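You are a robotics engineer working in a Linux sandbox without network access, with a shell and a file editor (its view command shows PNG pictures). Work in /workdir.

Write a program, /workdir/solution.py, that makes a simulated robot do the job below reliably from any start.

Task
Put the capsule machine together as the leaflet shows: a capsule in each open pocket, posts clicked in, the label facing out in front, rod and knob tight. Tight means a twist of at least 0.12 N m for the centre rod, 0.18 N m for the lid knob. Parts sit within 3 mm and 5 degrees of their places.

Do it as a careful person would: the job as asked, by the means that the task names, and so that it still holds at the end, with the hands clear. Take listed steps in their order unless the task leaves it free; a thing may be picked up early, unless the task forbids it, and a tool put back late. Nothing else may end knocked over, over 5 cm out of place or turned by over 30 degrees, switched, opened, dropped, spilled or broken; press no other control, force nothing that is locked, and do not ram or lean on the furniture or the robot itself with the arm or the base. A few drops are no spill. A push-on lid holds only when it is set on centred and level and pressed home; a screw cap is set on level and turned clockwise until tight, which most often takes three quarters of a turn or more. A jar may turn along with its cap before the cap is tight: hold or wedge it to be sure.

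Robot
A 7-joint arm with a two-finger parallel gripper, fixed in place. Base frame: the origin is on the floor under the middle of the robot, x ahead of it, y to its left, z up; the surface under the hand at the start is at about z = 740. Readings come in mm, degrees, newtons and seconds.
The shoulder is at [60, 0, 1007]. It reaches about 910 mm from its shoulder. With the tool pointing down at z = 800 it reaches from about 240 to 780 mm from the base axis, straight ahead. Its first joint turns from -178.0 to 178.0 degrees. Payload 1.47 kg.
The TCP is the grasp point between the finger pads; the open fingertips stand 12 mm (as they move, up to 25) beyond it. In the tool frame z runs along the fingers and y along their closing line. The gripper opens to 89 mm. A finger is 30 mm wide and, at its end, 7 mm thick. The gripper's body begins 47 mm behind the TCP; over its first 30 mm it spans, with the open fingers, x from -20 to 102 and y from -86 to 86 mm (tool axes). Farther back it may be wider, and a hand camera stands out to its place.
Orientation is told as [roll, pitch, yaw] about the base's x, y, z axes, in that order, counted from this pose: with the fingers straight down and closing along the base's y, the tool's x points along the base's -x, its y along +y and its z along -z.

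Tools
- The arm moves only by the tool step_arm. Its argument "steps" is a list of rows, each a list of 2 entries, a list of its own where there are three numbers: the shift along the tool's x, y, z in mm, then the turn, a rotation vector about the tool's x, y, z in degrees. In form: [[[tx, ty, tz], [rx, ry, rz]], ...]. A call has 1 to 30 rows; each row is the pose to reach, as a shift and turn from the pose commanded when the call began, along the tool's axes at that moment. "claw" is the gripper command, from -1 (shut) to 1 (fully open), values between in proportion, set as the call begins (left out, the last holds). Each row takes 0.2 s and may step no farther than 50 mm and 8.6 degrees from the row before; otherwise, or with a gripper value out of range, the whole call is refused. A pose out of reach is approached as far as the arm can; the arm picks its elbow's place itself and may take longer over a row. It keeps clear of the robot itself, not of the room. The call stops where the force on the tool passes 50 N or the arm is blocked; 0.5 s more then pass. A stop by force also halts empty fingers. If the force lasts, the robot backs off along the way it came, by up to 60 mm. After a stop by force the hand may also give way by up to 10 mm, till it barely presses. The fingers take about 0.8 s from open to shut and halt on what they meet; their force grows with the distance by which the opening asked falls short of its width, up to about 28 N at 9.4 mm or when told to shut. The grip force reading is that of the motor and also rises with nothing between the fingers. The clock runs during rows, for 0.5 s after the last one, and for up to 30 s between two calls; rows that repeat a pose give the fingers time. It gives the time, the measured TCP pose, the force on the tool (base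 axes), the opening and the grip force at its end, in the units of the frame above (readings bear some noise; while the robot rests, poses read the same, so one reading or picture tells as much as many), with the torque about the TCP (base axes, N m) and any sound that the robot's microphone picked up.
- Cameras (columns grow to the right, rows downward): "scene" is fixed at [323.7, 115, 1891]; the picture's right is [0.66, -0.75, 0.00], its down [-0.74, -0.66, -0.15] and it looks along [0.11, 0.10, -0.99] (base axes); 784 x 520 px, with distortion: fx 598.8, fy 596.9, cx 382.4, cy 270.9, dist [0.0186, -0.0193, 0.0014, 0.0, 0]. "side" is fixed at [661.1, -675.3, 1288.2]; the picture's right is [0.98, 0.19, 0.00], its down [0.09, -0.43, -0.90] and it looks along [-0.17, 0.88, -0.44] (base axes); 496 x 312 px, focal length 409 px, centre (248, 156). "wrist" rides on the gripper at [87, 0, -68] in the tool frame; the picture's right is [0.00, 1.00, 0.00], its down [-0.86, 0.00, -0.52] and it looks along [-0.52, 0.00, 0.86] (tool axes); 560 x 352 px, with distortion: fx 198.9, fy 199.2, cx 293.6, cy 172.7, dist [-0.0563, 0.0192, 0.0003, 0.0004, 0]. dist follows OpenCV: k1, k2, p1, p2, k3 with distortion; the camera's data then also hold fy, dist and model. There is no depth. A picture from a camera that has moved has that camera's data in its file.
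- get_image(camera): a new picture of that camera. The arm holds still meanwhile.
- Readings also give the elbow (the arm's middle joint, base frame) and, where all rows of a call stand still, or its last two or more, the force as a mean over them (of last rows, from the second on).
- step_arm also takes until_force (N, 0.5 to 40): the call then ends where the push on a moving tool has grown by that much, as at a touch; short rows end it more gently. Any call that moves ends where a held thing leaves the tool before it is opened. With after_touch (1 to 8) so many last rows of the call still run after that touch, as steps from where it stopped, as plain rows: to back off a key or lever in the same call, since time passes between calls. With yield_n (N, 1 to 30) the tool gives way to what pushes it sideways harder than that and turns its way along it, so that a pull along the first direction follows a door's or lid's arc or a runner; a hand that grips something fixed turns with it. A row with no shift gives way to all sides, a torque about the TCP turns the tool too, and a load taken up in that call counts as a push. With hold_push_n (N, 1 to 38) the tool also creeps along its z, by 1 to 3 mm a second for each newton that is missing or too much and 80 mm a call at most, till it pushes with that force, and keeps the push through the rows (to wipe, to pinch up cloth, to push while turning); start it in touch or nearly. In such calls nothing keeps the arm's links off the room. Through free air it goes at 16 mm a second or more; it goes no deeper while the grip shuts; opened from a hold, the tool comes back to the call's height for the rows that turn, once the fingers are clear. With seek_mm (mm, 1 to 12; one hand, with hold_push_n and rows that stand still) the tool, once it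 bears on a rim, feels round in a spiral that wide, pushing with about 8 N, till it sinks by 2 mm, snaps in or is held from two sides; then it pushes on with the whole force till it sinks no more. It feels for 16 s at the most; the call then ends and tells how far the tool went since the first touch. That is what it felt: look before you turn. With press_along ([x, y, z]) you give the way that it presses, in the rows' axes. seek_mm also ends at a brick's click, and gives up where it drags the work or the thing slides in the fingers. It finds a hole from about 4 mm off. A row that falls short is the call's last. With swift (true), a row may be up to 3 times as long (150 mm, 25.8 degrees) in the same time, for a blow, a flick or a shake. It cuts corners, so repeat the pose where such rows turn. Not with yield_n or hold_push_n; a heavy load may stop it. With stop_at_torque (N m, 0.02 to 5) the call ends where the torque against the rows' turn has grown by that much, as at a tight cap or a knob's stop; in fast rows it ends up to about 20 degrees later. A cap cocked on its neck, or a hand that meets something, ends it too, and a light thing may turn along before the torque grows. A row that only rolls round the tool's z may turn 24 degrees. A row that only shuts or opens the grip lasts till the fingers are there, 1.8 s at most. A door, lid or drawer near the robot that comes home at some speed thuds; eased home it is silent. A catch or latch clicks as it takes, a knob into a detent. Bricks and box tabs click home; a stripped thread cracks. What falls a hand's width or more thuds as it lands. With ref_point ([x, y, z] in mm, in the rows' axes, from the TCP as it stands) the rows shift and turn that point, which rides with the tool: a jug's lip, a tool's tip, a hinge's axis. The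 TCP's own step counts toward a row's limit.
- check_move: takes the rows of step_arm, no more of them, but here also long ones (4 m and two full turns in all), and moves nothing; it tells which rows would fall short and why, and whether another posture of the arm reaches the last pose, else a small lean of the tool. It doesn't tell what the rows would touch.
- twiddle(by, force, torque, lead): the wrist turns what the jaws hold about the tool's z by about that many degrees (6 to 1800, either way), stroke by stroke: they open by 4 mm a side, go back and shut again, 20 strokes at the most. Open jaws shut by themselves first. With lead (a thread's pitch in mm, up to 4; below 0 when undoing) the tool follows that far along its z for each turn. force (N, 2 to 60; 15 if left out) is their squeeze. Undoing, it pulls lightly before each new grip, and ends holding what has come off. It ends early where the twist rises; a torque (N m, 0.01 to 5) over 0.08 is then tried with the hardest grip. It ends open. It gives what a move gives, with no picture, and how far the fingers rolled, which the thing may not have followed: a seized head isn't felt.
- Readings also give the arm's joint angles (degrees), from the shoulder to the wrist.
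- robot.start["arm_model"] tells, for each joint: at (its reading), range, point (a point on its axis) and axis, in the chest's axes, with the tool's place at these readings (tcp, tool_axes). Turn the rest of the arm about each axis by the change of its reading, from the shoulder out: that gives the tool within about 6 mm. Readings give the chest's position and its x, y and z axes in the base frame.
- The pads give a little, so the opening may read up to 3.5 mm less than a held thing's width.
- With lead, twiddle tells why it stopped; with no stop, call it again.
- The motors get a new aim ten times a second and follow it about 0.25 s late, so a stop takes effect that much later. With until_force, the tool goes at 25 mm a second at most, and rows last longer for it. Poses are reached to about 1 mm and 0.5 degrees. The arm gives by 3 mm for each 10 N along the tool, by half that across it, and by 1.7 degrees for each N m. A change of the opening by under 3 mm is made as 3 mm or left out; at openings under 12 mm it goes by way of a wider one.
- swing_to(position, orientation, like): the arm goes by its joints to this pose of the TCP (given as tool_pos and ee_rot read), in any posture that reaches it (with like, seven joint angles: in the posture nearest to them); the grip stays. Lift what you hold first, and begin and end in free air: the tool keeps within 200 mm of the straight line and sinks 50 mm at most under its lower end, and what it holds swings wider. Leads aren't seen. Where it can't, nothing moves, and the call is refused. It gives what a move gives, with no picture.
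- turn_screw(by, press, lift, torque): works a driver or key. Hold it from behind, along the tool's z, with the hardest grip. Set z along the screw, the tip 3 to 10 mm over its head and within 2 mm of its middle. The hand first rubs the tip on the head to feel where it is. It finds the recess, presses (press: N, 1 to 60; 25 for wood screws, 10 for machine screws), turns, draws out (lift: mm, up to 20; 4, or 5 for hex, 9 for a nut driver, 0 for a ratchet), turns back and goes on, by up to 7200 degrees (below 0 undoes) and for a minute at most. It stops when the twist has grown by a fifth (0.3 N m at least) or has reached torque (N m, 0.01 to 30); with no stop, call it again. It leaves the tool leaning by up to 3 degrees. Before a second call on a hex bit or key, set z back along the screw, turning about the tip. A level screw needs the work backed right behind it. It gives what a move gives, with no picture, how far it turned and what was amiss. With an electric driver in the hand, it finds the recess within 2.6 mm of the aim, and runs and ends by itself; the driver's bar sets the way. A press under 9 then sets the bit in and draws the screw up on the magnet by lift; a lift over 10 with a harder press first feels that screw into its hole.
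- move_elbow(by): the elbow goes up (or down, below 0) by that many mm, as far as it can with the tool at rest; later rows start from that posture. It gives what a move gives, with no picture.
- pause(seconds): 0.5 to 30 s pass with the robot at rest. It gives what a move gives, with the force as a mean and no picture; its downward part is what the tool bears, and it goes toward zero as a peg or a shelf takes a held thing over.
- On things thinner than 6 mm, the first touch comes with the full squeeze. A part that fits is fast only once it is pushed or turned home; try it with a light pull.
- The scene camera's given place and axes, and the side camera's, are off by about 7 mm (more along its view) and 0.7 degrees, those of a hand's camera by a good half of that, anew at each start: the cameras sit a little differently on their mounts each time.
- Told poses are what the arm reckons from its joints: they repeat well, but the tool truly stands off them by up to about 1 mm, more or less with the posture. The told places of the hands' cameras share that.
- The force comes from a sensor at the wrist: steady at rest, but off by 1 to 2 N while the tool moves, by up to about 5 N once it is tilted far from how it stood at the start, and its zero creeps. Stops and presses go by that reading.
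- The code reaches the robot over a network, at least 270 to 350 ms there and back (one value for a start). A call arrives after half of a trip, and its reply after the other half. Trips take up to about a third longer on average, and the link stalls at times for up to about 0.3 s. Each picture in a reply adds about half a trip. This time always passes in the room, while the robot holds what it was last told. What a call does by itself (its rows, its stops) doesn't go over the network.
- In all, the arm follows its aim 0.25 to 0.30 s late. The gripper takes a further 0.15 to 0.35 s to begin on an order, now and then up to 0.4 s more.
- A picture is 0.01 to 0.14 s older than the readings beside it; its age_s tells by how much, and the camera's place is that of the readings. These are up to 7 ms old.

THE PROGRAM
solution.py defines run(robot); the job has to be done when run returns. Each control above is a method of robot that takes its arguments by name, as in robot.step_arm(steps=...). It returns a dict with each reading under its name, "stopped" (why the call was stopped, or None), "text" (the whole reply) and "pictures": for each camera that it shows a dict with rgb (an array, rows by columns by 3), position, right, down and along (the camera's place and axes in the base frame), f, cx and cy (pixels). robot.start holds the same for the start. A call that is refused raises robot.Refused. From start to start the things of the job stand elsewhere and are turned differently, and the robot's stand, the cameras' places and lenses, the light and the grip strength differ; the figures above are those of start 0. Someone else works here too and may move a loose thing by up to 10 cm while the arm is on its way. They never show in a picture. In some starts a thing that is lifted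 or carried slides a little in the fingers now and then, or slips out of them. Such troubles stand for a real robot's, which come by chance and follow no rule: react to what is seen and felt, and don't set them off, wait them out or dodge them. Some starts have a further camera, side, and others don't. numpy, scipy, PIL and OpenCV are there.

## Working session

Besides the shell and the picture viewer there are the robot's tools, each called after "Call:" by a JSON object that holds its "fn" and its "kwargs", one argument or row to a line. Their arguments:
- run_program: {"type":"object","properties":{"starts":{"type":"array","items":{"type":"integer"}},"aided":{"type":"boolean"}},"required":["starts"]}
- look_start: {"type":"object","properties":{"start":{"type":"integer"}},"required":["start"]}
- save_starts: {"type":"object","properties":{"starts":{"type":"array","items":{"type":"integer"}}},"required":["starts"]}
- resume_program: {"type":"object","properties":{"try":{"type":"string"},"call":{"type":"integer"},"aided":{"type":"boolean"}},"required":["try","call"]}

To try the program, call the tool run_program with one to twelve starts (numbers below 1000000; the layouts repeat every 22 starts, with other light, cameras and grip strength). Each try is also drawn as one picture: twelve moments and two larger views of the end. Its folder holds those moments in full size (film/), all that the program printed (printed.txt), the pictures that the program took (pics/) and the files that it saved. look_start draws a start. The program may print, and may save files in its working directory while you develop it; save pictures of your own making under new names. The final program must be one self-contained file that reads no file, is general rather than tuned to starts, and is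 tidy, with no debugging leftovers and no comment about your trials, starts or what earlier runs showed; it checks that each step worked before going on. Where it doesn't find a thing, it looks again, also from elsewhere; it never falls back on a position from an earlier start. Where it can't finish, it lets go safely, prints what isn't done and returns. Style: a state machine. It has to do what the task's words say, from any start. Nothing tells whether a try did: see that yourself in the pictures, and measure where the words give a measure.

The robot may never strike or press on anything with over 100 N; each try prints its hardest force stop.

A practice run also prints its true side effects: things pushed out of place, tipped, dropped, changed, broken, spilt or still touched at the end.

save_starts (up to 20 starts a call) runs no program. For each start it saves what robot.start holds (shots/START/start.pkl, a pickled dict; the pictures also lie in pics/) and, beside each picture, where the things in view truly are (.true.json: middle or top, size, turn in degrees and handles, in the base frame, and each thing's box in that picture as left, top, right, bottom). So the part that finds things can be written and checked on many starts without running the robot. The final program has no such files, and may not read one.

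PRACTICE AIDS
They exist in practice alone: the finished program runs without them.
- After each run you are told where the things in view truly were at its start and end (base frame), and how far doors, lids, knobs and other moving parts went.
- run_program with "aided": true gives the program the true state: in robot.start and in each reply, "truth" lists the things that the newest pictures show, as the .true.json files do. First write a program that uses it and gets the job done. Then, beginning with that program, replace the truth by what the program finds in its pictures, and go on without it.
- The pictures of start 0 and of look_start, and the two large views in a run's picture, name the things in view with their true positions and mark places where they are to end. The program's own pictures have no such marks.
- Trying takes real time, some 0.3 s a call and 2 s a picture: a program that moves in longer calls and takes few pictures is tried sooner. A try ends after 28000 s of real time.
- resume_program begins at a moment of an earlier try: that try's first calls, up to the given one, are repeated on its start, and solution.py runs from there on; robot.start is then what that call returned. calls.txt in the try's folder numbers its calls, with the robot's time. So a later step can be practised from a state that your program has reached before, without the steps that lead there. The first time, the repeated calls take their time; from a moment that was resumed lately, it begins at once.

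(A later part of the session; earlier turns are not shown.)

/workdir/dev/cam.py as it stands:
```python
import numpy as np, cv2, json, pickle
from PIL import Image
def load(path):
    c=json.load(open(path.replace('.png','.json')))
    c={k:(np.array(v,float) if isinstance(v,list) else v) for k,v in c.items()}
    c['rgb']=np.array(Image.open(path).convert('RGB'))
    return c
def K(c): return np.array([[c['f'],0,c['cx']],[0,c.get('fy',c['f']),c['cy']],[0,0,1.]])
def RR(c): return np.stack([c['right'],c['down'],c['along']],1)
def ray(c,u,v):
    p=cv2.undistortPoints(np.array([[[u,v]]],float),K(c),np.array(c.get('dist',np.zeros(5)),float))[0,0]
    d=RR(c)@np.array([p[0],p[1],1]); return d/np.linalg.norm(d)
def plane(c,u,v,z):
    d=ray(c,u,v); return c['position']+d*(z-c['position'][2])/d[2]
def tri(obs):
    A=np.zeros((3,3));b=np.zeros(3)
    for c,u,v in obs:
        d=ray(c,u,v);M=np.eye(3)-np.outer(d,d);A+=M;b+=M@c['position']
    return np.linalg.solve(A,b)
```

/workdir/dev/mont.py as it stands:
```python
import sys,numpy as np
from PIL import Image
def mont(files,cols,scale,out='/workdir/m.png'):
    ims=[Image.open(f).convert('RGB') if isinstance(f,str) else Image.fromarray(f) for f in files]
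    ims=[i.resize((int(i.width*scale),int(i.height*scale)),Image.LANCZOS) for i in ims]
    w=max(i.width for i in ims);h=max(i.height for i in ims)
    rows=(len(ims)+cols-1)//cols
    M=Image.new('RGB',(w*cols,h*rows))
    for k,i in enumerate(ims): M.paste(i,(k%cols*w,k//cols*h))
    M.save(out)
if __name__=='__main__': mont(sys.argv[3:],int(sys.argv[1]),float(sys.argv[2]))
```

View /workdir/runs/041_start189/film.png

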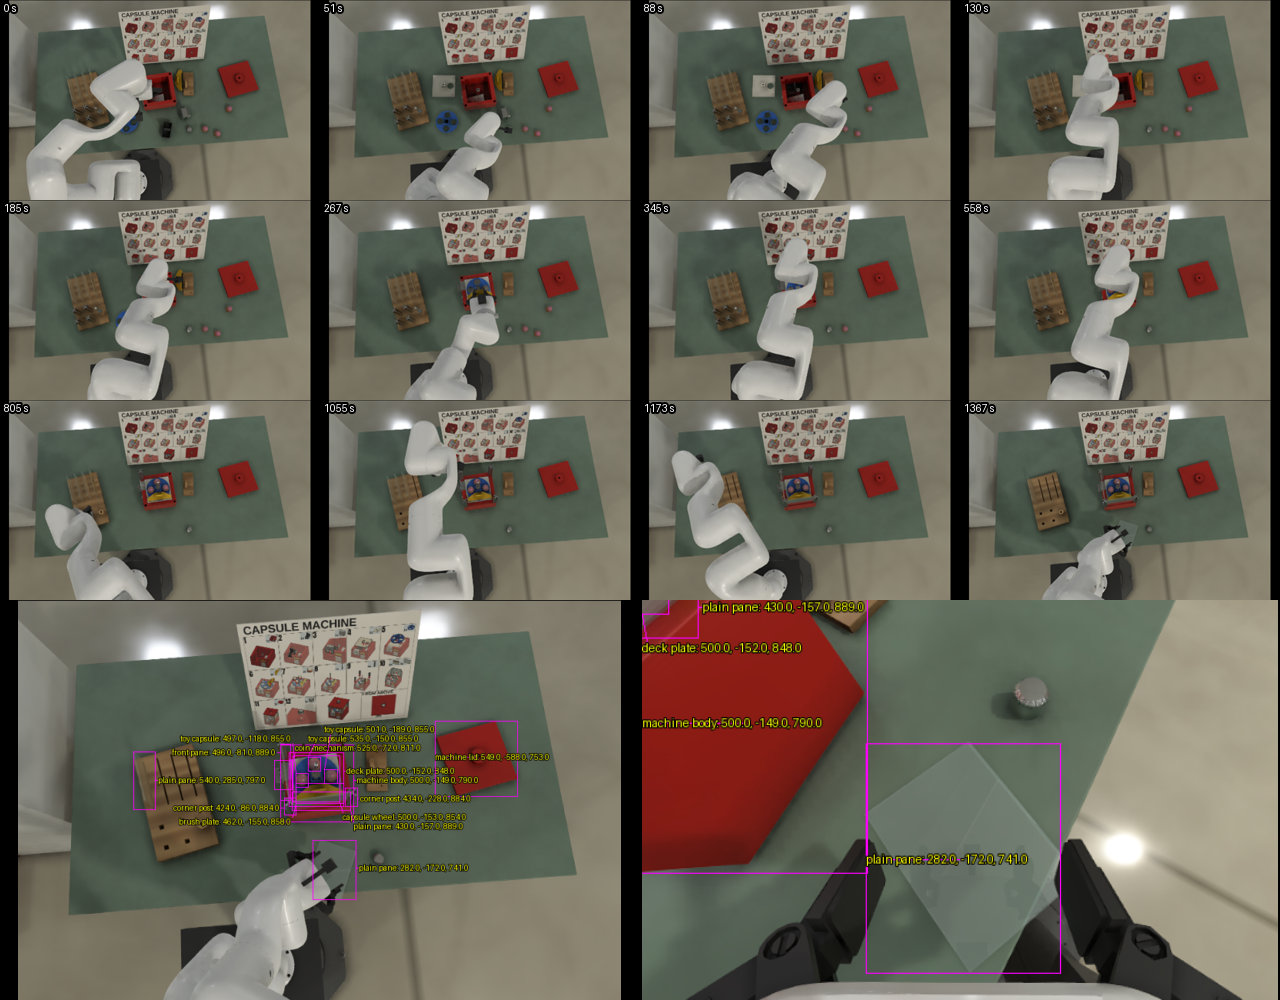

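```bash
cd /workdir && cat dev/src/5_arm.py
```

```text
# ---------------------------------------------------------------- the arm

WIDE_OPEN = 88.8
TRAVEL_ROOM = 30.0
UNREACHED = -999.0


class Setback(Exception):
    """A step did not go as it should."""


class Kinematics:
    """The arm's joints, for many poses at a time."""

    def __init__(self, start):
        model = start["arm_model"]
        chest, tool = np.eye(4), np.eye(4)
        chest[:3] = np.c_[np.transpose(start["chest axes"]), start["chest position"]]
        tool[:3] = np.c_[np.transpose(model["tool_axes"]), model["tcp"]]
        self.tool = chest @ tool
        self.rest, self.limits = np.array(model["at"]), np.array(model["range"])
        self.points = carry(chest, model["point"])
        self.axes = unit(np.array(model["axis"]) @ chest[:3, :3].T)
        self.shoulder = self.points[0]

    def azimuth(self, point):
        return bearing(point - self.shoulder)

    def forward(self, joints):
        """Tool poses, and a point and the direction of each joint's axis."""
        turn, shift = np.tile(np.eye(3), (len(joints), 1, 1)), np.zeros((len(joints), 3))
        points, axes = [], []
        for point, axis, angles in zip(self.points, self.axes, (joints - self.rest).T):
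            points.append(turn @ point + shift)
            axes.append(turn @ axis)
            turn = turn @ Rotation.from_rotvec(np.outer(angles, axis), degrees=True).as_matrix()
            shift = points[-1] - turn @ point
        poses = np.tile(np.eye(4), (len(joints), 1, 1))
        poses[:, :3, :3], poses[:, :3, 3] = turn, shift
        return poses @ self.tool, np.stack(points, 1), np.stack(axes, 1)

    def solve(self, poses, fold=170):
        """Joint angles with the elbow up, and how many degrees they keep from their limits."""
        poses = np.array(poses)
        joints = np.tile([0.0, 20, 0, 100, 0, 60, 0], (len(poses), 1))
        joints[:, 0] = self.azimuth(poses[:, :3, 3] - 200 * poses[:, :3, 2])
        yaws = np.arctan2(-poses[:, 1, 0] - poses[:, 0, 1], poses[:, 1, 1] - poses[:, 0, 0])
        joints[:, 6] = (joints[:, 0] - np.degrees(yaws)) % 360 - 180
        free = [0, 1, 3, 4, 5, 6]
        for _ in range(25):
            now, points, axes = self.forward(joints)
            turn = Rotation.from_matrix(poses[:, :3, :3] @ now[:, :3, :3].transpose(0, 2, 1)).as_rotvec()
            miss = np.c_[(poses - now)[:, :3, 3] / 300, turn]
            if abs(miss).max() < 1e-3:
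                break
            slopes = np.dstack([np.cross(axes, now[:, None, :3, 3] - points) / 300, axes])[:, free]
            stiffness = slopes @ slopes.transpose(0, 2, 1) + 1e-4 * np.eye(6)
            step = np.degrees(np.linalg.solve(stiffness, slopes @ miss[..., None])[..., 0])
            joints[:, free] += step / np.maximum(abs(step).max(1, keepdims=True) / 20, 1)
            joints[:, 3] = np.maximum(joints[:, 3], 28)
        joints[:, 6] = (joints[:, 6] + 180) % 360 - 180
        low, high = self.limits.T.copy()
        low[1], high[3] = -38, fold    # short of the robot's body
        low[[3, 5]] = 33, 2            # and of a stretched elbow and wrist
        margin = np.minimum(joints - low, high - joints).min(1) - 2
        return joints, np.where(abs(miss).max(1) < 3e-3, margin, UNREACHED)

    def room(self, joints, things):
        """Distance from the wrist and the forearm to things and to the table."""
        _, points, axes = self.forward(joints)
        wrist, flange = points[:, 5], points[:, 6]
        middles = np.stack([*(wrist - k * axes[:, 4] for k in range(0, 300, 60)),
                            *(flange - k * axes[:, 6] for k in (0, 50, 100)),
                            *(wrist + k * axes[:, 5] for k in (-40, 40))], 1)
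        return np.minimum(distance_to(middles, things), middles[..., 2] - TABLE).min(1) - 55


def joint_path(first, last):
    return np.linspace(first, last, int(abs((last - first) * [3, 2, 1, 2, 1, 1, 1]).max() / 7) + 2)


def room_for(points, tools, things):
    """For each tool pose, the distance from points that ride on it to things and to the table."""
    tools = np.array(tools)
    moved = points @ tools[:, :3, :3].transpose(0, 2, 1) + tools[:, None, :3, 3]
    return np.minimum(distance_to(moved, things, TRAVEL_ROOM + 5), moved[..., 2] - TABLE).min(1)


class Arm:
    def __init__(self, robot):
        self.robot = robot
        self.kinematics = Kinematics(robot.start)
        self.gripped = 0.0    # the width of the part that is being carried
        self.sounds = ""
        self.is_wary = False    # things may not be where they are believed to be
        self.take_note(robot.start)
        self.aim = self.pose    # the commanded pose, from which rows count
        self.camera = Camera(inverse(self.pose) @ Picture(robot.start["pictures"]["wrist"], Camera()).told)

    def take_note(self, reply):
        self.reply = reply
        self.pose = frame(*reply["tool_pos"], *reply["ee_rot"][::-1]) @ POINT_DOWN
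        self.joints = np.array(reply["joint angles"])
        self.opening = reply["gripper_width"]
        self.stopped = reply["stopped"] or ""
        self.sounds += " ".join(line for line in reply["text"].splitlines() if line.startswith("heard"))
        if self.gripped and ("left the tool" in self.stopped or self.opening < 0.4 * self.gripped):
            self.gripped, self.aim = 0.0, self.pose
            raise Setback("it slipped out of the fingers")

    def picture(self):
        return Picture(self.robot.get_image(camera="wrist")["pictures"]["wrist"], self.camera, self.opening)

    def follow(self, poses, opening=None, **options):
        """Goes through poses and tells whether it got to the last without being stopped."""
        if opening is not None:
            options["claw"] = float(np.clip(2 * opening / WIDE_OPEN - 1, -1, 1))
        for first in range(0, len(poses), 30):
            changes = [inverse(self.aim) @ pose for pose in poses[first:first + 30]]
            rows = [[change[:3, 3].round(3).tolist(), turn_of(change).round(3).tolist()] for change in changes]
            self.take_note(self.robot.step_arm(steps=rows, **options))
            self.aim = self.aim @ changes[-1]
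            distance, angle = gap(self.aim, self.pose)
            if self.stopped or "hold_push_n" in options or distance > 5 or angle > 3:
                self.aim = self.pose
                return False
        return True

    def move(self, target, step=25.0, **options):
        return self.follow(between(self.aim, target, step, 6), **options)

    def set_jaws(self, opening):
        self.follow([self.aim], opening)

    def call(self, control, **arguments):
        self.take_note(getattr(self.robot, control)(**arguments))
        self.aim = self.pose

    def torque_about(self, axis):
        """The torque on the tool about the upright line through a pose."""
        lever = (self.pose - axis)[:3, 3] / 1000
        return self.reply["moment"][2] + np.cross(lever, self.reply["ft_force"])[2]

    def swing(self, joints, target, leg=70):
        """Goes by the joints, in legs short enough to stay near the straight line."""
        legs = int(abs(joints[0] - self.joints[0]) // leg) + 1
        stations = np.linspace(self.joints, joints, legs + 1)[1:]
        for station, pose in zip(stations, [*self.kinematics.forward(stations)[0][:-1], target]):
            try:
                self.call("swing_to", position=pose[:3, 3].tolist(), orientation=angles_of(pose @ POINT_DOWN),
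                          like=station.tolist())
            except self.robot.Refused:
                return False
            if self.stopped or gap(pose, self.pose)[0] > 8:
                return False
            self.aim = pose
        return True

    def glide(self, joints, target):
        """Goes the way of a swing, but gently, row by row."""
        first = self.posture_at(self.aim)
        poses = [*self.kinematics.forward(joint_path(first, joints))[0][1:-1], target]
        return self.follow([row for a, b in zip([self.aim, *poses], poses) for row in between(a, b, 35, 8)])

    def lift_elbow(self):
        """Long runs of rows can leave the elbow low at one side, where the arm moves poorly."""
        usual, margin = self.kinematics.solve([self.pose])
        now, high = self.kinematics.forward(np.vstack([self.joints, usual]))[1][:, 3, 2]
        if margin[0] > UNREACHED and high > now + 15:
            self.call("move_elbow", by=high - now)

    def unwind(self):
        """Takes the usual posture, high up, where the arm has come round to one side."""
        if abs(self.joints[2]) > 25:
            self.rise_to(TABLE + 350)
            self.swing(self.kinematics.solve([self.aim])[0][0], self.aim, leg=360)

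    def posture_at(self, pose):
        """Joint angles for a pose near the present one."""
        (joints,), (margin,) = self.kinematics.solve([pose])
        joints[6] += 360 * np.round((self.joints[6] - joints[6]) / 360)
        return joints if margin > UNREACHED and abs(joints - self.joints).max() < 75 else self.joints

    def raised(self, pose, level):
        """A pose lifted to a level and drawn in as far as the reach demands, with its joints."""
        inward = -heading(self.kinematics.azimuth(pose[:3, 3]))
        lift = max(level - pose[2, 3], 0)
        poses = [shifted(pose, lift * UP + k * inward) for k in np.r_[0:lift + 11:10, -10:-60:-10]]
        joints, margin = self.kinematics.solve(poses)
        reached = margin > np.clip(self.kinematics.solve([pose])[1][0] - 2, UNREACHED, -1)
        first = np.argmax(reached)
        return (poses[first], joints[first]) if reached[first] else None

    def rise_to(self, level):
        higher = self.raised(self.aim, min(level, TABLE + 450))
        if higher:
            self.move(higher[0])
        self.lift_elbow()

    def travel(self, target, things, load=np.zeros((0, 3))):
        """Goes to a pose over the things, as low as leaves room for the arm, the hand and its load."""
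        skin = hand(self.opening).skin
        points = np.vstack([skin, load])

        def is_free(riders, a, b, wanted):
            room = room_for(riders, [a, *between(a, b, 15, 5)], things)
            return room.min() > min(room[0], room[-1], wanted) - 1.5

        distance, angle = gap(self.aim, target)
        if distance < 120 and angle < 30 and is_free(points, self.aim, target, 15):
            near = abs(self.kinematics.solve([target])[0][0, 6] - self.joints[6]) < 90
            if near and self.move(target):
                return
        start, end, last = self.aim, None, None
        for level in min(self.aim[2, 3], target[2, 3]) + np.arange(0, 450, 25):
            start = (self.raised(self.aim, level) or [start])[0]
            end, last = self.raised(target, level) or (end, last)
            if end is None:
                continue
            path = joint_path(self.posture_at(start), last)
            room = np.minimum(room_for(points, self.kinematics.forward(path)[0], things),
                              self.kinematics.room(path, things) + 15)
            wanted = min(room[0] - 2, TRAVEL_ROOM) if start[2, 3] > TABLE + 380 else TRAVEL_ROOM
            if room.min() > wanted and is_free(skin, end, target, 0):
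                break
        else:
            self.rise_to(self.aim[2, 3] + 80)
            raise Setback("there is no free way for the arm")
        if gap(self.aim, start)[0] > 1 and not self.move(start, 35):
            raise Setback(f"the arm was stopped as it rose: {self.stopped}")
        usual, other = (self.glide, self.swing) if self.gripped else (self.swing, self.glide)
        if not usual(last, end) and ("force" in self.stopped or "blocked" in self.stopped or not other(last, end)):
            raise Setback(f"the arm was stopped on its way: {self.stopped}")
        self.lift_elbow()
        care = {"until_force": 15} if self.is_wary else {}
        if gap(end, target)[0] > 0.1 and not self.move(target, **care):
            raise Setback(f"the arm was stopped as it came down: {self.stopped}")

    def viewpoint(self, point, distance, yaw, things, pitches=(0, 20, 40, 55, 70), unlike=()):
        """A free pose that aims the camera at a point, as near to a yaw as may be and unlike some pictures."""
        options = sorted(itertools.product(range(-180, 180, 15), pitches),
                         key=lambda option: abs(option[0]) + 0.8 * abs(option[1] - pitches[0]))
        sight = frame(*carry(self.camera.mount, [0, -0.1 * distance, distance]))
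        points = hand(WIDE_OPEN).skin
        for rise in (0, 50, 100, 160):
            poses = [frame(*(point + rise * UP), yaw + turn, pitch) @ POINT_DOWN @ inverse(sight)
                     for turn, pitch in options]
            for pose, joints, margin in zip(poses, *self.kinematics.solve(poses)):
                if (margin > 3 and joints[3] < 158 and self.kinematics.room(joints[None], things)[0] > 20
                        and room_for(points, [pose], things)[0] > 20
                        and (rise > 100 or all(gap(pose @ self.camera.mount, p.pose)[0] > 60 for p in unlike))):
                    return pose
        raise Setback("there is no place to look from")

    def look_at(self, point, distance, yaw, things, **options):
        self.travel(self.viewpoint(point, distance, yaw, things, **options), things)
        return self.picture()
```

```bash
cd /workdir && cat dev/src/7_job.py
```

```text
# ---------------------------------------------------------------- the parts and where they are

DECK_TOP = 99.0
THREAD_PITCH = 1.0
GLIMPSED = 0.33    # the least quality of a fit that is worth a closer look
SEEN = 0.45        # that counts where a thing is expected
SURE = 0.6         # and where it is not


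class Part:
    def __init__(self, name, shape, place=None, slot=None, base=None, symmetry=None):
        self.name, self.shape = name, shape
        self.place = place    # where it belongs, in the body's frame
        self.seat = place     # where it was seen to sit, in the body's frame
        self.slot = slot      # where it waits, in the rack's frame
        self.base = base      # the part with some play that it goes onto
        self.symmetry = shape.symmetry if symmetry is None else symmetry
        self.pose = None      # in the base frame, while it is not in the machine
        self.seated = False
        self.done = False


def leaflet_order():
    deck = Part("deck plate", DECK, frame(z=DECK_TOP - 5))
    wheel = Part("capsule wheel", WHEEL, frame(z=DECK_TOP), base=deck)
    rod = Part("centre rod", ROD, frame(z=71), ROD_SLOT, base=deck)
    return [
        Part("coin drawer", DRAWER, frame(-32, -12, 10)),
        Part("coin mechanism", MECHANISM, frame(-30, -72.6, 42)),
        deck,
        wheel,
        Part("brush plate", BRUSH, frame(38, 0, DECK_TOP), base=deck),
        *[Part(f"capsule {i}", CAPSULE, frame(*POCKETS[i], DECK_TOP), base=wheel) for i in (1, 2, 3)],
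        rod,
        *[Part(f"post {i + 1}", POST, frame(*SOCKETS[i], 88), POST_SLOTS[i]) for i in range(4)],
        Part("front pane", PANE, frame(0, -71, 100), PANE_SLOTS[0], symmetry=1),
        *[Part(f"plain pane {i}", PANE, frame(yaw=90 * i) @ frame(0, -71, 100), PANE_SLOTS[i])
          for i in (1, 2, 3)],
        Part("lid", LID, frame(z=193), symmetry=2),
        Part("lid knob", KNOB, frame(z=218.6), base=rod),
    ]


def stances(shape):
    """How a part may stand in a slot: the rod also high up, a pane also with one corner on the rim."""
    if shape is PANE:
        return [frame(-4 * side, 0, 7 * abs(side), pitch=6 * side) for side in (0, 1, -1)]
    return [frame(z=rise) for rise in range(0, 33 if shape is ROD else 1, 4)]


def stands_on_table(pose):
    return tilt_of(pose) < 4 and abs(pose[2, 3] - TABLE) < 2.5


class Scene:
    """What is known about the things on the table."""

    def __init__(self):
        self.table = None
        self.body, self.leaflet = Part("machine body", BODY), Part("leaflet", LEAFLET)
        self.rack = Part("rack", RACK)
        self.parts = leaflet_order()
        self.everything = [self.body, self.leaflet, self.rack, Part("brush stand", STAND), *self.parts]
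        self.fixtures = [(PEDESTAL, frame(z=TABLE))]

    def things(self, *left_out):
        return self.fixtures + [(p.shape, self.body.pose @ p.seat if p.seated else p.pose)
                                for p in self.everything if p.pose is not None and p not in left_out]

    def place_of(self, part):
        play = part.base.seat @ inverse(part.base.place) if part.base else np.eye(4)
        return self.body.pose @ play @ part.place

    def slots_for(self, part):
        return [self.rack.pose @ p.slot for p in self.parts if p.shape is part.shape and p.slot is not None]

    def stance(self, part, pose):
        """The way to stand in the rack that is nearest to a pose, if any is near."""
        options = [slot @ stance for slot in self.slots_for(part) for stance in stances(part.shape)]
        near = [alike for option in options if gap(option, pose)[0] < (9 if part.shape is PANE else 6)
                for alike in look_alikes(option, 2)]
        return min(near, key=lambda alike: sum(gap(alike, pose))) if near and tilt_of(pose) < 13 else None

    def in_rack(self, part, pose):
        return self.stance(part, pose) is not None

    def free_slots(self, part):
        taken = [rider.pose for rider in self.riders(self.rack) if rider is not part]
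        return [slot for slot in self.slots_for(part) if all(gap(slot, pose)[0] > 6 for pose in taken)]

    def riders(self, thing):
        if thing is self.rack:
            return [p for p in self.parts if not p.seated and p.pose is not None and self.in_rack(p, p.pose)]
        return [p for p in self.parts if p.seated and thing is self.body]

    def put(self, thing, pose):
        """Notes a thing's new pose; what stands in the rack goes along with it."""
        if thing is self.rack and thing.pose is not None:
            pose = min(look_alikes(pose, 2), key=lambda alike: gap(alike, thing.pose)[1])
            for rider in self.riders(thing):
                rider.pose = pose @ inverse(thing.pose) @ rider.pose
        thing.pose = pose

    def take_stock(self, pictures, shapes=tuple(PATCHES), left_out=None):
        """Finds whatever stands on the table and does not show clearly where it is believed to be."""
        for shape, thing in itertools.product(shapes, self.everything):
            if thing.shape is not shape or thing.seated or thing in (self.body, left_out):
                continue
            others, quality = self.things(thing, left_out, *self.riders(thing)), 0.0
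            if thing.pose is not None:
                views = by_view(pictures, thing.pose[:3, 3])
                pose, quality = locate(views, shape, [thing.pose], 6, others=others) if views else (thing.pose, 1.0)
                if quality > SEEN:
                    self.put(thing, pose)
            found = sightings(pictures, shape, self.table, others) if quality < 0.8 else []
            if found and found[0][1] > quality + 0.15: log(f"stock {thing.name} {quality:.2f} {show(found[0][0])} q {[round(q, 2) for _, q in found[:3]]}")  #D
            if found and found[0][1] > max(SEEN, quality + 0.15):
                self.put(thing, found[0][0])

    def find_machine(self, pictures):
        """Looks for the machine as far as it is built, and notes its pose if it clearly shows elsewhere."""
        riders = self.riders(self.body)
        machine = merged([(BODY, np.zeros(3)), *((p.shape, p.seat[:3, 3]) for p in riders if p.shape is not PANE)])
        before, others = self.body.pose, self.things(self.body, *riders)
        views = by_view(pictures, before[:3, 3])
        fits = [locate(views, machine, [before], 6, others=others) if views else (before, 1.0)]
        for seed in (seed for view in views for seed in view.blobs("red", TABLE + 80, 3000, 90000)):
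            if max(quality for _, quality in fits) < SEEN and np.linalg.norm(seed - before[:3, 3]) < 250:
                fits.append(locate(views, machine, all_turns(machine, seed), 30, keep=6))
        pose, quality = max(fits, key=lambda fit: fit[1])
        log(f"machine q {quality:.2f} {show(inverse(before) @ pose)}")  #D
        if quality > SEEN and gap(pose, before)[0] > 4:
            self.body.pose = pose

    def is_covered(self):
        return any(part.seated for part in self.parts if part.shape is LID)

    def fill_rack(self, pictures):
        """Tells from the label, if that shows, which way the rack stands and where its contents are."""
        options = list(itertools.product(look_alikes(self.rack.pose, 2), PANE_SLOTS, look_alikes(np.eye(4), 2)))
        shares = [label_share(pictures, rack @ slot @ turn) for rack, slot, turn in options]
        log(f"label {np.argmax(shares)} {np.sort(np.round(shares, 2))[-2:]}")  #D
        if max(shares) < 0.15:
            return False
        self.rack.pose, slot, turn = options[np.argmax(shares)]
        slots = [slot @ turn, *(other for other in PANE_SLOTS if other is not slot)]
        for pane, slot in zip((p for p in self.parts if p.shape is PANE), slots):
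            pane.slot = slot
        for part in self.parts:
            if part.slot is not None:
                part.pose = self.rack.pose @ part.slot
        return True

    def track(self, thing, pictures, part):
        """Follows small shifts of the body or the rack; tells whether it is still there, as far as that shows."""
        shape, others = BODY if thing is self.body else SLOTTED_RACK, self.things(thing)
        if (self.is_covered() or (part.shape is LID and len(pictures) == 1)
                or edges_shown(pictures, shape, thing.pose, others).sum() < 25):
            return True
        fits = [refine(pictures, shape, thing.pose, (2, 2, 0, 0, 0, 1), others, reaches=reaches)
                for reaches in ((2, 1.5, 1.2), (5, 3, 2, 1.5, 1.2))]
        pose, quality = max(fits, key=lambda fit: fit[1] - 0.06 * gap(fit[0], thing.pose)[0])
        log(f"body q {quality:.2f} {thing.name} {show(inverse(thing.pose) @ pose)}")  #D
        is_there = quality > SEEN + 0.04 * gap(pose, thing.pose)[0] * (thing is self.rack)
        if is_there:
            self.put(thing, pose)
        return is_there or len(by_view(pictures, thing.pose[:3, 3] + thing.shape.height * UP)) == 0

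    def measure(self, pictures, part, guess):
        """Fits a loose part near a pose, with as much freedom as its way of resting leaves it."""
        shape, others, stance = part.shape, self.things(part), self.stance(part, guess)
        if stance is not None or (part.slot is not None and tilt_of(guess) < 9):
            level = (guess if stance is None or shape is ROD else stance)[2, 3]
            upright = frame(*carry(guess, [0, 0, 7])[:2], level, yaw_of(guess))
            if shape is PANE and stance is not None:
                upright = stance @ frame(x=(inverse(stance) @ guess)[0, 3])
            foot = frame(*carry(upright, [0, 0, 7]), yaw_of(upright))
            if shape is PANE:
                leans = np.linspace(-1, 1, 33) * (8 + tilt_of(upright) / 2)
                leaning = [foot @ frame(roll=lean) @ inverse(foot) @ upright for lean in leans]
                starts, spread = search(pictures[0], shape, leaning, 1, 8), (2, 0.7, 0, 1, 0, 1)
            else:
                starts, spread = [upright], (3, 3, 0, 1, 1, 2)
                starts += [start for picture in pictures for start in search(picture, shape, starts, 9)]
            pose, quality = max((refine(pictures, shape, start, spread, others, foot, (2, 1.5, 1.2, 1.2))
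                                 for start in starts), key=lambda fit: fit[1], default=(guess, 0.0))
            if shape is not PANE:
                pose = frame(*carry(pose, [0, 0, shape.height - 13])[:2], level, yaw_of(pose))
        else:
            level = stands_on_table(guess) and shape is not BRUSH
            start = frame(*guess[:2, 3], TABLE, yaw_of(guess)) if level else guess
            middle = frame(*carry(start, shape.middle))
            starts = [middle @ frame(yaw=turn) @ inverse(middle) @ start for turn in (0, -5, 5, -10, 10)]
            pose, quality = locate(pictures, shape, starts, 8, ON_TABLE if level else ANY_WAY, others)
        if len(pictures) > 1:
            free, support = refine(pictures, shape, pose, (4, 4, 4, 3, 3, 3), others, reaches=(5, 4, 3, 2, 1.5, 1.2))
            support *= colour_worth(pictures, shape, free, others)
            pose, quality = (free, support) if support > max(quality + 0.15, SURE) else (pose, quality)
        if tilt_of(pose) > TIPPED:
            flat, support = locate(pictures, shape, [flattened(shape, pose, others)], 5, ON_TABLE, others)
            if support > quality - 0.08 and np.linalg.norm(carry(flat - pose, shape.middle)) < 8:
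                pose, quality = flat, support
        if shape is KNOB and tilt_of(guess) > TIPPED:
            pose, quality = max((fit_knob(pictures, flattened(shape, start, others), others) for start in starts),
                                key=lambda fit: fit[1])
        if not part.symmetry:
            pose = pose @ frame(yaw=yaw_of(inverse(pose) @ guess))
        return pose, quality

    def sits_in_place(self, pictures, part):
        """Whether the pictures show a part at its place; if so, notes just how it sits."""
        place, proud = self.place_of(part), HANDLING[part.shape].proud
        spread, others = (2, 2, 0, 0, 0, 3 * bool(part.symmetry)), self.things(part)
        starts = [shifted(place, rise * UP) for rise in np.linspace(proud, 0, int(proud / 2) + 1)]
        starts += search(pictures[0], part.shape, starts, 3)
        pose, quality = max((refine(pictures, part.shape, start, spread, others) for start in starts),
                            key=lambda fit: fit[1] - 0.03 * np.linalg.norm((fit[0] - place)[:2, 3]))
        log(f"placed q {quality:.2f} {show(inverse(place) @ pose)}", pictures, [(part.shape, pose)])  #D
        pose[2, 3] = place[2, 3]
        distance, angle = gap(pose, place)
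        quality *= colour_worth(pictures, part.shape, pose, others) > 0.5
        is_near = distance < (5 if part.shape is LID else 3 + bool(proud)) and angle < 6
        part.seated = is_near and quality > (SURE if part.shape in (PANE, ROD) else SEEN)
        if part.seated:
            part.seat, part.pose = inverse(self.body.pose) @ pose, pose
        return part.seated

    def likeliest(self, pictures, part, guesses, decoys):
        """The best fit near any of guesses. Edges of other things don't count, nor do poses within them."""
        shape, others = part.shape, self.things(part)
        rests = {picture: unexplained(picture, others, self.table) for picture in pictures}
        hollows = [(shape, pose) for pose in (self.place_of(part), *self.free_slots(part))]
        best = None, 0.0
        for guess in guesses:
            views = by_view(pictures, carry(guess, shape.middle))[:3]
            if not views:
                continue
            pose, quality = self.measure(views, part, guess)
            if shape is KNOB:
                rims = refine(views, shape, pose, (1, 1, 0, 0, 0, 0), others)[1] if tilt_of(pose) < TIPPED else 0.5
                quality = fit_knob(views, pose, others)[1] + 0.5 * (rims - 0.5)
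            else:
                quality = own_support([rests[view] for view in views], shape, pose, quality, others)
            skin = carry(pose, shape.skin)
            gaps = np.minimum(distance_to(skin, others, 30), skin[:, 2] - TABLE)
            gaps[(gaps < 0) & (distance_to(skin, hollows) < 5)] = 0
            quality *= np.interp(gaps.min(), [-6, -2, 8, 20], [0.3, 1, 1, 0.3])
            quality *= 0.7 ** min(sum(np.linalg.norm(carry(pose, shape.middle) - decoy) < 10 for decoy in decoys), 2)
            best = max(best, (pose, quality), key=lambda fit: fit[1])
        return best

    def seek(self, close, wide, part, near, decoys, random):
        """The likeliest pose of a part that may be anywhere, but most likely near a point, and its quality."""
        pictures = close + wide
        for rider in self.riders(self.rack):
            views = by_view(pictures, carry(rider.pose, rider.shape.middle))[:3]
            pose, quality = self.measure(views, rider, rider.pose) if views and rider is not part else (None, 0.0)
            if quality > SEEN and self.in_rack(rider, pose):
< truncated lines 259-734 >
...(pose, self.grip)
        axis = frame(*carry(arm.pose, self.grip.pinch[:3, 3]))
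        zero, torques = arm.torque_about(axis), [0.0]
        self.shut_on(self.grip)
        while len(torques) < 30 and min(torques[-2:]) < asked + 0.06 and torques[-1] < asked + 0.12:
            arm.follow([axis @ frame(yaw=-turn) @ inverse(axis) @ arm.aim for turn in (0.5, 1, 1)])
            torques.append(arm.torque_about(axis) - zero)
        arm.set_jaws(self.grip.loose)
        torque = max(torques) - max(arm.torque_about(axis) - zero, 0)
        log(f"torques {np.round(torques, 2).tolist()} zero {zero:.2f} {arm.torque_about(axis):.2f} -> {torque:.2f}")  #D
        self.withdraw(self.grip.depth + 20)
        if torque < asked + 0.03:
            raise Setback("it is not tight yet")
        print(f"{self.part.name}: tight at {torque:.2f} N m")
        return self.next_part

    def recover(self):
        """With the part in hand, tries once more and then puts it back; else draws back and looks anew."""
        arm = self.arm
        if arm.gripped:
            self.mishaps += 1
            if self.mishaps > 1 or self.setbacks > PATIENCE:
                self.aside = self.resting_place()
            if self.mishaps < 5 and self.setbacks < PATIENCE + 3:
                return self.settle if self.part.slot is not None and self.mishaps % 2 else self.bring
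            arm.move(shifted(arm.aim, (TABLE - arm.aim[2, 3]) * UP), 4, until_force=4)
        if self.held is not None:
            self.let_go()
        if arm.opening < WIDE_OPEN - 5:
            arm.set_jaws(max(arm.opening + 7, 14))
            self.withdraw(45)
        if self.setbacks > PATIENCE:
            return self.finish
        return self.survey if self.part is None else self.find

    def finish(self):
        self.arm.rise_to(TABLE + 380)

    # ---- what the states share

    def sweep(self):
        """Pictures of the whole table from high up, from a little elsewhere after each setback."""
        arm = self.arm
        arm.unwind()
        overview = Picture(self.robot.start["pictures"]["scene"], Camera())
        green = overview.on_level(np.argwhere(overview.colours["green"])[::20, ::-1], TABLE)
        ahead = np.percentile(arm.kinematics.azimuth(green), [3, 97]).mean() + (0, 8, -8)[self.setbacks % 3]
        side = np.copysign(36, arm.kinematics.azimuth(arm.pose[:3, 3]) - ahead)
        pictures = []
        for azimuth in (ahead + side, ahead, ahead - side):
            eye = arm.kinematics.shoulder + 475 * heading(azimuth)
            pose = frame(*eye[:2], TABLE + 440, azimuth + 180, 33) @ POINT_DOWN @ frame(*-arm.camera.mount[:3, 3])
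            room = room_for(hand(WIDE_OPEN).skin, [pose], self.scene.things())[0]
            arm.travel(shifted(pose, max(TRAVEL_ROOM + 5 - room, 0) * UP), self.scene.things())
            pictures.append(arm.picture())
        return pictures

    def look_around(self, point, distance, turns):
        facing, pictures = self.arm.kinematics.azimuth(point) + 180, []
        for turn in turns:
            pictures.append(self.arm.look_at(point, distance, facing + turn, self.scene.things(),
                                             pitches=(15, 0, 30, 50, 70), unlike=pictures))
        return pictures

    def look_closely(self):
        spot = grounded([self.last_seen], self.scene.things(self.part))[0] + 20 * UP
        distance = 190 if self.part.shape in SQUAT and self.setbacks % 2 == 0 else 250
        return self.look_around(spot, distance, 25 * (self.setbacks % 3 - 1) + np.array([100, 0, -100]))

    def sits_right(self, pictures):
        """Whether close pictures show the part in its place after all."""
        part, scene = self.part, self.scene
        part.seated = False
        top = carry(scene.place_of(part), part.shape.height * UP)
        views = [p for p in by_view(pictures, top) if np.linalg.norm((p.pose[:3, 3] - top)[:2]) < 170]
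        return (len(views) > 1 and scene.track(scene.body, views, part)
                and not self.misfit and scene.sits_in_place(views, part))

    def stopovers(self, is_held=False):
        """Poses at which the part may be put down: in the rack, standing, leaning and lying."""
        part, shape, scene, kinematics = self.part, self.part.shape, self.scene, self.arm.kinematics
        slots = [pose for slot in scene.free_slots(part) for pose in look_alikes(slot, shape.symmetry)]
        points = free_spots(scene.table, kinematics.shoulder, scene.things(part), part.pose[:3, 3])
        standing = [laid_on(shape, point, frame(yaw=yaw)) for point in points for yaw in range(0, 360, 45)]
        leaning = [laid_on(shape, point, frame(yaw=yaw, pitch=SAFE_LEAN[shape]) @ frame(yaw=side))
                   for point, yaw, side in itertools.product(points, range(0, 360, 45), range(0, 360, 90))
                   if shape in SAFE_LEAN]
        lying = [laid_on(shape, point, frame(yaw=kinematics.azimuth(point) + yaw, pitch=90) @ frame(yaw=side))
                 for yaw, point, side in itertools.product((45, -45, 0, 90, -90), points, range(0, 360, 90))
                 if side * (shape.symmetry or 4) < 360 and shape not in (DECK, WHEEL, PANE, LID)]
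        return slots, standing * (is_held or part.slot is None), leaning, lying

    def fresh_grips(self):
        """The part's grips, without those that are much like one that has failed twice."""
        return [grip for grip in grips(self.part.shape)
                if sum(max(gap(grip.tool, failed.tool)) < 12 for failed in self.failed_grips) < 2]

    def plan(self, options):
        """Chooses a grip that leads to the part's place or, failing that, to a spot for a better grip."""
        part, kinematics, handling = self.part, self.arm.kinematics, HANDLING[self.part.shape]
        place, others = self.scene.place_of(part), self.scene.things(part)
        others = [(shape, frame(*pose[:3, 3], yaw_of(pose)) if shape is PANE and tilt_of(pose) < 10 else pose)
                  for shape, pose in others]    # panes that lean in their slots give way
        slots, standing, leaning, lying = self.stopovers()

        def choice(some, source, targets, rise=handling.draw + 5):
            return targets and choose_grip(kinematics, part.shape, some, look_alikes(source, part.symmetry),
                                           targets, rise, others)

        def upright_choice(some, source):
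            return (choice(some, source, look_alikes(place, part.symmetry), handling.catches[0] + HOVER)
                    or choice(some, source, slots) or choice(some, source, standing) or choice(some, source, leaning))

        chosen = upright_choice(options, part.pose)
        if not chosen:
            options = [grip for grip in options if choice([grip], part.pose, look_alikes(part.pose, part.symmetry))]
            legs = (choice(options, part.pose, [pose]) for pose in lying
                    if gap(pose, part.pose)[0] > 40 or pose[:3, 2] @ part.pose[:3, 2] < 0.9)
            chosen = next((leg for leg in legs if leg and upright_choice(grips(part.shape), leg[2])), None)
        if chosen:
            self.grip, part.pose, target = chosen
            self.turn, self.aside = inverse(place) @ target, target if gap(place, target)[0] > 1 else None
            log(f"plan grip {show(self.grip.tool @ POINT_DOWN)} pinch {self.grip.pinch[[0, 2], 3].round()} {'' if self.aside is None else show(target)}")  #D
        return bool(chosen)

    def resting_place(self):
        """Where to put down a part that does not go in; after a failure there, anywhere in the open."""
        part, scene, kinematics = self.part, self.scene, self.arm.kinematics
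        others, rise = scene.things(part), HANDLING[part.shape].draw + 5
        for poses in itertools.islice(filter(None, self.stopovers()), self.mishaps // 4, None):
            pose = best_station(kinematics, poses, self.grip, self.grip.loose, rise, others)[1]
            if pose is not None:
                return pose
        spot = free_spots(scene.table, kinematics.shoulder, others, part.pose[:3, 3])[0]
        return laid_on(part.shape, spot, self.source)

    def raising(self, pose):
        """The best way to tip up the pane from a pose; a plain one that lies flat has two edges to choose from."""
        others = self.scene.things(self.part)
        if abs(pose[2, 1]) <= 0.7:
            return Righting(pose, grips(PANE)[0], others)
        alikes = [flip for flip in flips(PANE, pose) if flip[2, 1] * pose[2, 1] > 0][:self.part.symmetry]
        return max((Raising(self.arm.kinematics, self.scene.table, alike, grip, others)
                    for alike in alikes for grip in grips(PANE)[:2]), key=lambda option: option.play)

    def drag(self, options, top, opening, push):
        """Bears on a point of the part and takes it through the first of some runs of moves that is in reach."""
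        part, arm, scene = self.part, self.arm, self.scene
        ways = (pressing_way(arm.kinematics, moves, top, opening, scene.things(part)) for moves in options)
        tools = next(filter(len, ways), None)
        if tools is None:
            return False
        log(f"slide {len(tools)} of {len(options[0])} opening {opening} to {show(tools[-1] @ inverse(tools[0]) @ part.pose)}")  #D
        arm.set_jaws(opening)
        arm.travel(shifted(tools[0], 30 * UP), scene.things())
        arm.move(shifted(tools[0], -8 * UP), 2, until_force=3)
        tools = [*[tools[0]] * 5, *tools]
        for first in range(0, len(tools), 15):
            rows = [shifted(tool, (arm.aim - tool)[2, 3] * UP) for tool in tools[first:first + 15]]
            arm.follow(rows, hold_push_n=push, press_along=(-arm.aim[2, :3]).tolist())
            log(f"slid {np.round(gap(arm.pose, rows[-1]), 1)} F {arm.reply['ft_force']} M {arm.reply['moment']}")  #D
            if arm.stopped or np.linalg.norm(arm.reply["ft_force"][:2]) > 2 * push + 3:
                break
        part.pose = shifted(arm.pose, (tools[0] - arm.pose)[2, 3] * UP) @ inverse(tools[0]) @ part.pose
        self.last_seen, self.failed_grips = carry(part.pose, part.shape.middle), []
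        self.withdraw(30)
        return True

    def goal(self):
        return self.scene.place_of(self.part) @ self.turn if self.aside is None else self.aside

    def catches(self):
        handling = HANDLING[self.part.shape]
        return handling.catches if self.aside is None else (handling.draw - 12,)

    def reach_round(self, pose, grip):
        """Slides the open fingers onto a part at a pose."""
        arm, tool = self.arm, pose @ grip.tool
        arm.set_jaws(grip.wide)
        arm.travel(tool @ frame(z=-grip.depth - 12), self.scene.things())
        self.feel_way_to(tool)

    def feel_way_to(self, tool):
        slack = 3 if len(self.failed_grips) < 2 else 7
        if not self.arm.move(tool, 4, until_force=6) and gap(self.arm.pose, tool)[0] > slack:
            raise Setback("the fingers ran into something")

    def straddle_pane(self):
        """Pushes a pane in the rack upright by its very top before the fingers go down round it.
        Leaning, it may be too near the next one, and would wedge in its slot as it came up."""
        part, grip = self.part, self.grip
        waist = part.pose @ frame(z=7)
        upright = frame(*waist[:3, 3], yaw_of(waist), angles_of(waist)[1]) @ frame(z=-7)
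        shallow = upright @ frame(z=PANE.height - 4.5 - carry(grip.tool, hand(grip.wide).skin)[:, 2].min())
        self.reach_round(shifted(shallow, carry(part.pose - upright, PANE.height * UP)), grip)
        self.feel_way_to(shallow @ grip.tool)
        self.feel_way_to(upright @ grip.tool)
        part.pose = upright

    def shut_on(self, grip):
        self.arm.set_jaws(0)
        if self.arm.opening < 1:
            self.decoys.append(self.last_seen)
        if abs(self.arm.opening - grip.width) > 1.5 + 0.05 * grip.width:
            raise Setback(f"the fingers shut to {self.arm.opening} mm instead of {grip.width} mm")

    def station(self, options, rise):
        """The first of some grips that reaches the part in its place, and the part's pose for it."""
        poses = look_alikes(shifted(self.scene.body.pose @ self.part.seat, rise * UP), self.part.symmetry)
        for grip in options:
            pose = best_station(self.arm.kinematics, poses, grip, grip.wide, 15, self.scene.things(self.part))[1]
            if pose is not None:
                return grip, pose
        raise Setback("it cannot be reached in its place")

    def take_in_place(self, options, rise):
        self.grip, pose = self.station(options, rise)
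        self.reach_round(pose, self.grip)
        self.shut_on(self.grip)

    def feel_top(self, again=False):
        """Sets the shut fingertips on the part and tells how far it stands over its place."""
        arm, shape = self.arm, self.part.shape
        if again:
            arm.move(shifted(arm.pose, 4 * UP))
        else:
            self.grip, pose = self.station(fingertips_on(shape), 0)
            arm.set_jaws(0)
            arm.travel(shifted(pose @ self.grip.tool, (HANDLING[shape].proud + 8) * UP), self.scene.things())
        arm.move(shifted(arm.aim, -24 * UP), 1.2, until_force=3.5)
        rise = (arm.pose @ self.grip.pinch - self.scene.place_of(self.part))[2, 3] - shape.height
        log(f"top {rise:.1f} F {arm.reply['ft_force']} lean {tilt_of(arm.pose @ POINT_DOWN):.0f}")  #D
        if rise < -4:
            self.misfit = True
            raise Setback("it is not in its place")
        return rise

    def sink(self, target, catches, force):
        """Goes down till the push has grown by force, slowly near each rim; tells the height over target."""
        heights = [self.arm.aim[2, 3] - target[2, 3]]
        while heights[-1] > -8:
            near_rim = abs(np.r_[catches, HANDLING[self.part.shape].proud] - heights[-1] + 3).min() < 6
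            heights.append(heights[-1] - (1.5 if near_rim else 4))
        if len(heights) > 1:
            self.arm.follow([shifted(target, height * UP) for height in heights[1:]], until_force=force)
        return self.arm.pose[2, 3] - target[2, 3]

    def let_go(self):
        """Notes that the part no longer rides with the hand."""
        self.part.pose = self.arm.pose @ self.held
        self.last_seen = carry(self.part.pose, self.part.shape.middle)
        if not self.arm.gripped:
            self.part.pose = None
        self.arm.gripped, self.held = 0.0, None

    def withdraw(self, distance):
        """Draws the fingers back and opens them wide as soon as there is room."""
        arm = self.arm
        back = arm.aim @ frame(z=-distance)
        higher = [shifted(back, rise * UP) for rise in range(20, 160, 20)]
        room = room_for(hand(WIDE_OPEN).skin, higher, self.scene.things())
        arm.follow([*between(arm.aim, back, 15, 5), *between(back, higher[np.argmax(room > 5)], 20, 5)])
        arm.set_jaws(WIDE_OPEN)


def run(robot):
    return debug_run(robot)  #D
    Job(robot).run()
```

```bash
cd /workdir && cat dev/fin.py; cat dev/f7.py; cat dev/build.py; mkdir -p keep; cp -r runs/041_start189 runs/041_start197 runs/041_start191 keep/
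```

```text
# offline access to runs of the final build (pictures only)
import glob,sys,json,time,pickle
sys.path.insert(0,'/workdir/dev')
exec('\n'.join(''.join(l for l in open(f) if not l.rstrip().endswith('#D')) for f in sorted(glob.glob('/workdir/dev/src/*.py'))))
from cam import load
from mont import mont
np.set_printoptions(precision=2,suppress=True,linewidth=200)
def show(p):
    return '['+' '.join(f'{v:.1f}' for v in p[:3,3])+' / '+' '.join(f'{v:.1f}' for v in angles_of(p))+']'
def overlay(p,fits,k=2):
    im=cv2.resize(np.clip(p.rgb*125,0,255).astype(np.uint8),None,fx=k,fy=k,interpolation=cv2.INTER_CUBIC)
    for (sh,pose),c in zip(fits,itertools.cycle([(0,255,0),(0,255,255),(255,0,255)])):
        pts=visible_edges(p,sh,pose)[0];px=p.project(carry(pose,pts));px=px[p.lookup(p.clear,px)>0]
        for u,v in (px+.5)*k-.5: im[int(round(v)),int(round(u))]=c
    return im
class Fin:
    def __init__(s,name,mount=None):
        s.d=(glob.glob(f'/workdir/keep/{name}')+glob.glob(f'/workdir/runs/{name}'))[0]
        s.files=sorted(glob.glob(s.d+'/pics/*wrist.png'),key=lambda f:int(f.split('/')[-1].split('_')[0]))
        s.calls=[0]+[int(l.split()[0]) for l in open(s.d+'/calls.txt') if 'get_image' in l]
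        ev=pickle.load(open('/workdir/runs/036_start162/ev.pkl','rb'))
        s.cam=Camera(ev[0]['mount'])
    def pic(s,call,o=88.8):
        p=Picture(load(s.files[s.calls.index(call)]),s.cam,o);p.n=call;return p
    def survey(s,n=7):
        ps=[s.pic(c) for c in s.calls[1:n+1]];sc=Scene()
        sc.table=table_outline(ps[:3])
        found=[fit[0] for p in ps[:3] for fit in sightings([p],BODY,sc.table,[])[:2]]
        body,sup=calibrate(ps[:3],found);sc.body.pose=body
        sc.leaflet.pose=find_leaflet(ps[:3],sc.table,np.array([60,0,1007.]))
        sc.take_stock(ps[:3],[RACK]);sc.fill_rack(ps)
        body,sup=calibrate(ps,[body]);sc.body.pose=facing_front(ps,body);sc.table=table_outline(ps[:3]);sc.take_stock(ps)
        print('body',show(sc.body.pose),sup);s.ps=ps
        return sc
def mkcp(r,sc,start,n,out):
    kin=Kinematics(pickle.load(open(f'/workdir/shots/{start}/start.pkl','rb')))
    st=dict(parts=[{k:v for k,v in vars(p).items() if k not in('shape','base')} for p in sc.everything],table=sc.table,kin=vars(kin),cam=vars(r.cam),aim=np.eye(4),n=n)
    pickle.dump(st,open(out,'wb'))
def job_of(r,sc,start):
    j=Job.__new__(Job);j.scene=sc;j.arm=a=Arm.__new__(Arm);a.kinematics=Kinematics(pickle.load(open(f'/workdir/shots/{start}/start.pkl','rb')));a.camera=r.cam
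    j.random=np.random.default_rng(0);j.decoys=[];j.setbacks=j.mishaps=0;j.misfit=False;j.failed_grips=[]
    sc.fixtures+=[(SURROUNDINGS,frame(*(a_+b)/2,TABLE,bearing(b-a_)-90)) for a_,b in table_sides(sc.table)[:2]]
    return j
from fin import *
r=Fin('037_start177')
sc=r.survey()
P={p.name:p for p in sc.parts}
for p in sc.parts[:14]: p.seated=p.done=True
part=P['plain pane 1'];slot=part.pose.copy()
print(sc.track(sc.rack,[r.pic(463),r.pic(461)],part),show(sc.rack.pose));slot=part.pose.copy()
part.pose=None
mkcp(r,sc,177,474,'cp177.pkl')
j=job_of(r,sc,177);j.part=part
for w,c,a in [((476,478,480),(482,484,486),(490,488)),((498,500,502),(505,507,509),(513,511))]:
    wide,close,ap=([r.pic(k) for k in g] for g in (w,c,a))
    sc.take_stock(wide,left_out=part)
    part.pose,q=sc.seek(close,wide,part,carry(slot,[0,0,70]),[],j.random);print('seek',show(inverse(slot)@part.pose),q)
    part.pose,q=sc.way_round(close,part);print('way',show(inverse(slot)@part.pose),q)
    part.pose,q=sc.measure(ap,part,part.pose);print('meas',show(inverse(slot)@part.pose),q,sc.in_rack(part,part.pose))
    print('neighbour',show(inverse(slot)@P['plain pane 2'].pose))
    print(j.plan(grips(PANE)),show(j.grip.tool@POINT_DOWN),j.grip.depth,j.grip.wide,room_for(hand(14).skin,[part.pose@j.grip.tool],sc.things(part)))
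# build.py [final] [only=a,b] [resume=path]
import sys,glob,base64,zlib
A=dict((a.split('=')+[1])[:2] for a in sys.argv[1:])
s='\n\n\n'.join(open(f).read().strip('\n') for f in sorted(glob.glob('/workdir/dev/src/*.py')))+'\n'
if 'final' in A: s=''.join(l for l in s.splitlines(True) if not l.rstrip().endswith('#D'))
else:
    s+=open('/workdir/dev/debug.py').read()+f"ONLY={A['only'].split(',') if 'only' in A else None}\nRESUME={base64.b64encode(zlib.compress(open(A['resume'],'rb').read())) if 'resume' in A else None}\n"
    s+=f"SKIP={'skip' in A}\n"+(f"PATIENCE={A['skip']}\n" if 'skip' in A else '')
    if 'add' in A: s+=open(A['add']).read()
compile(s,'solution.py','exec');open('/workdir/solution.py','w').write(s);print(len(s.splitlines()),'lines')
```

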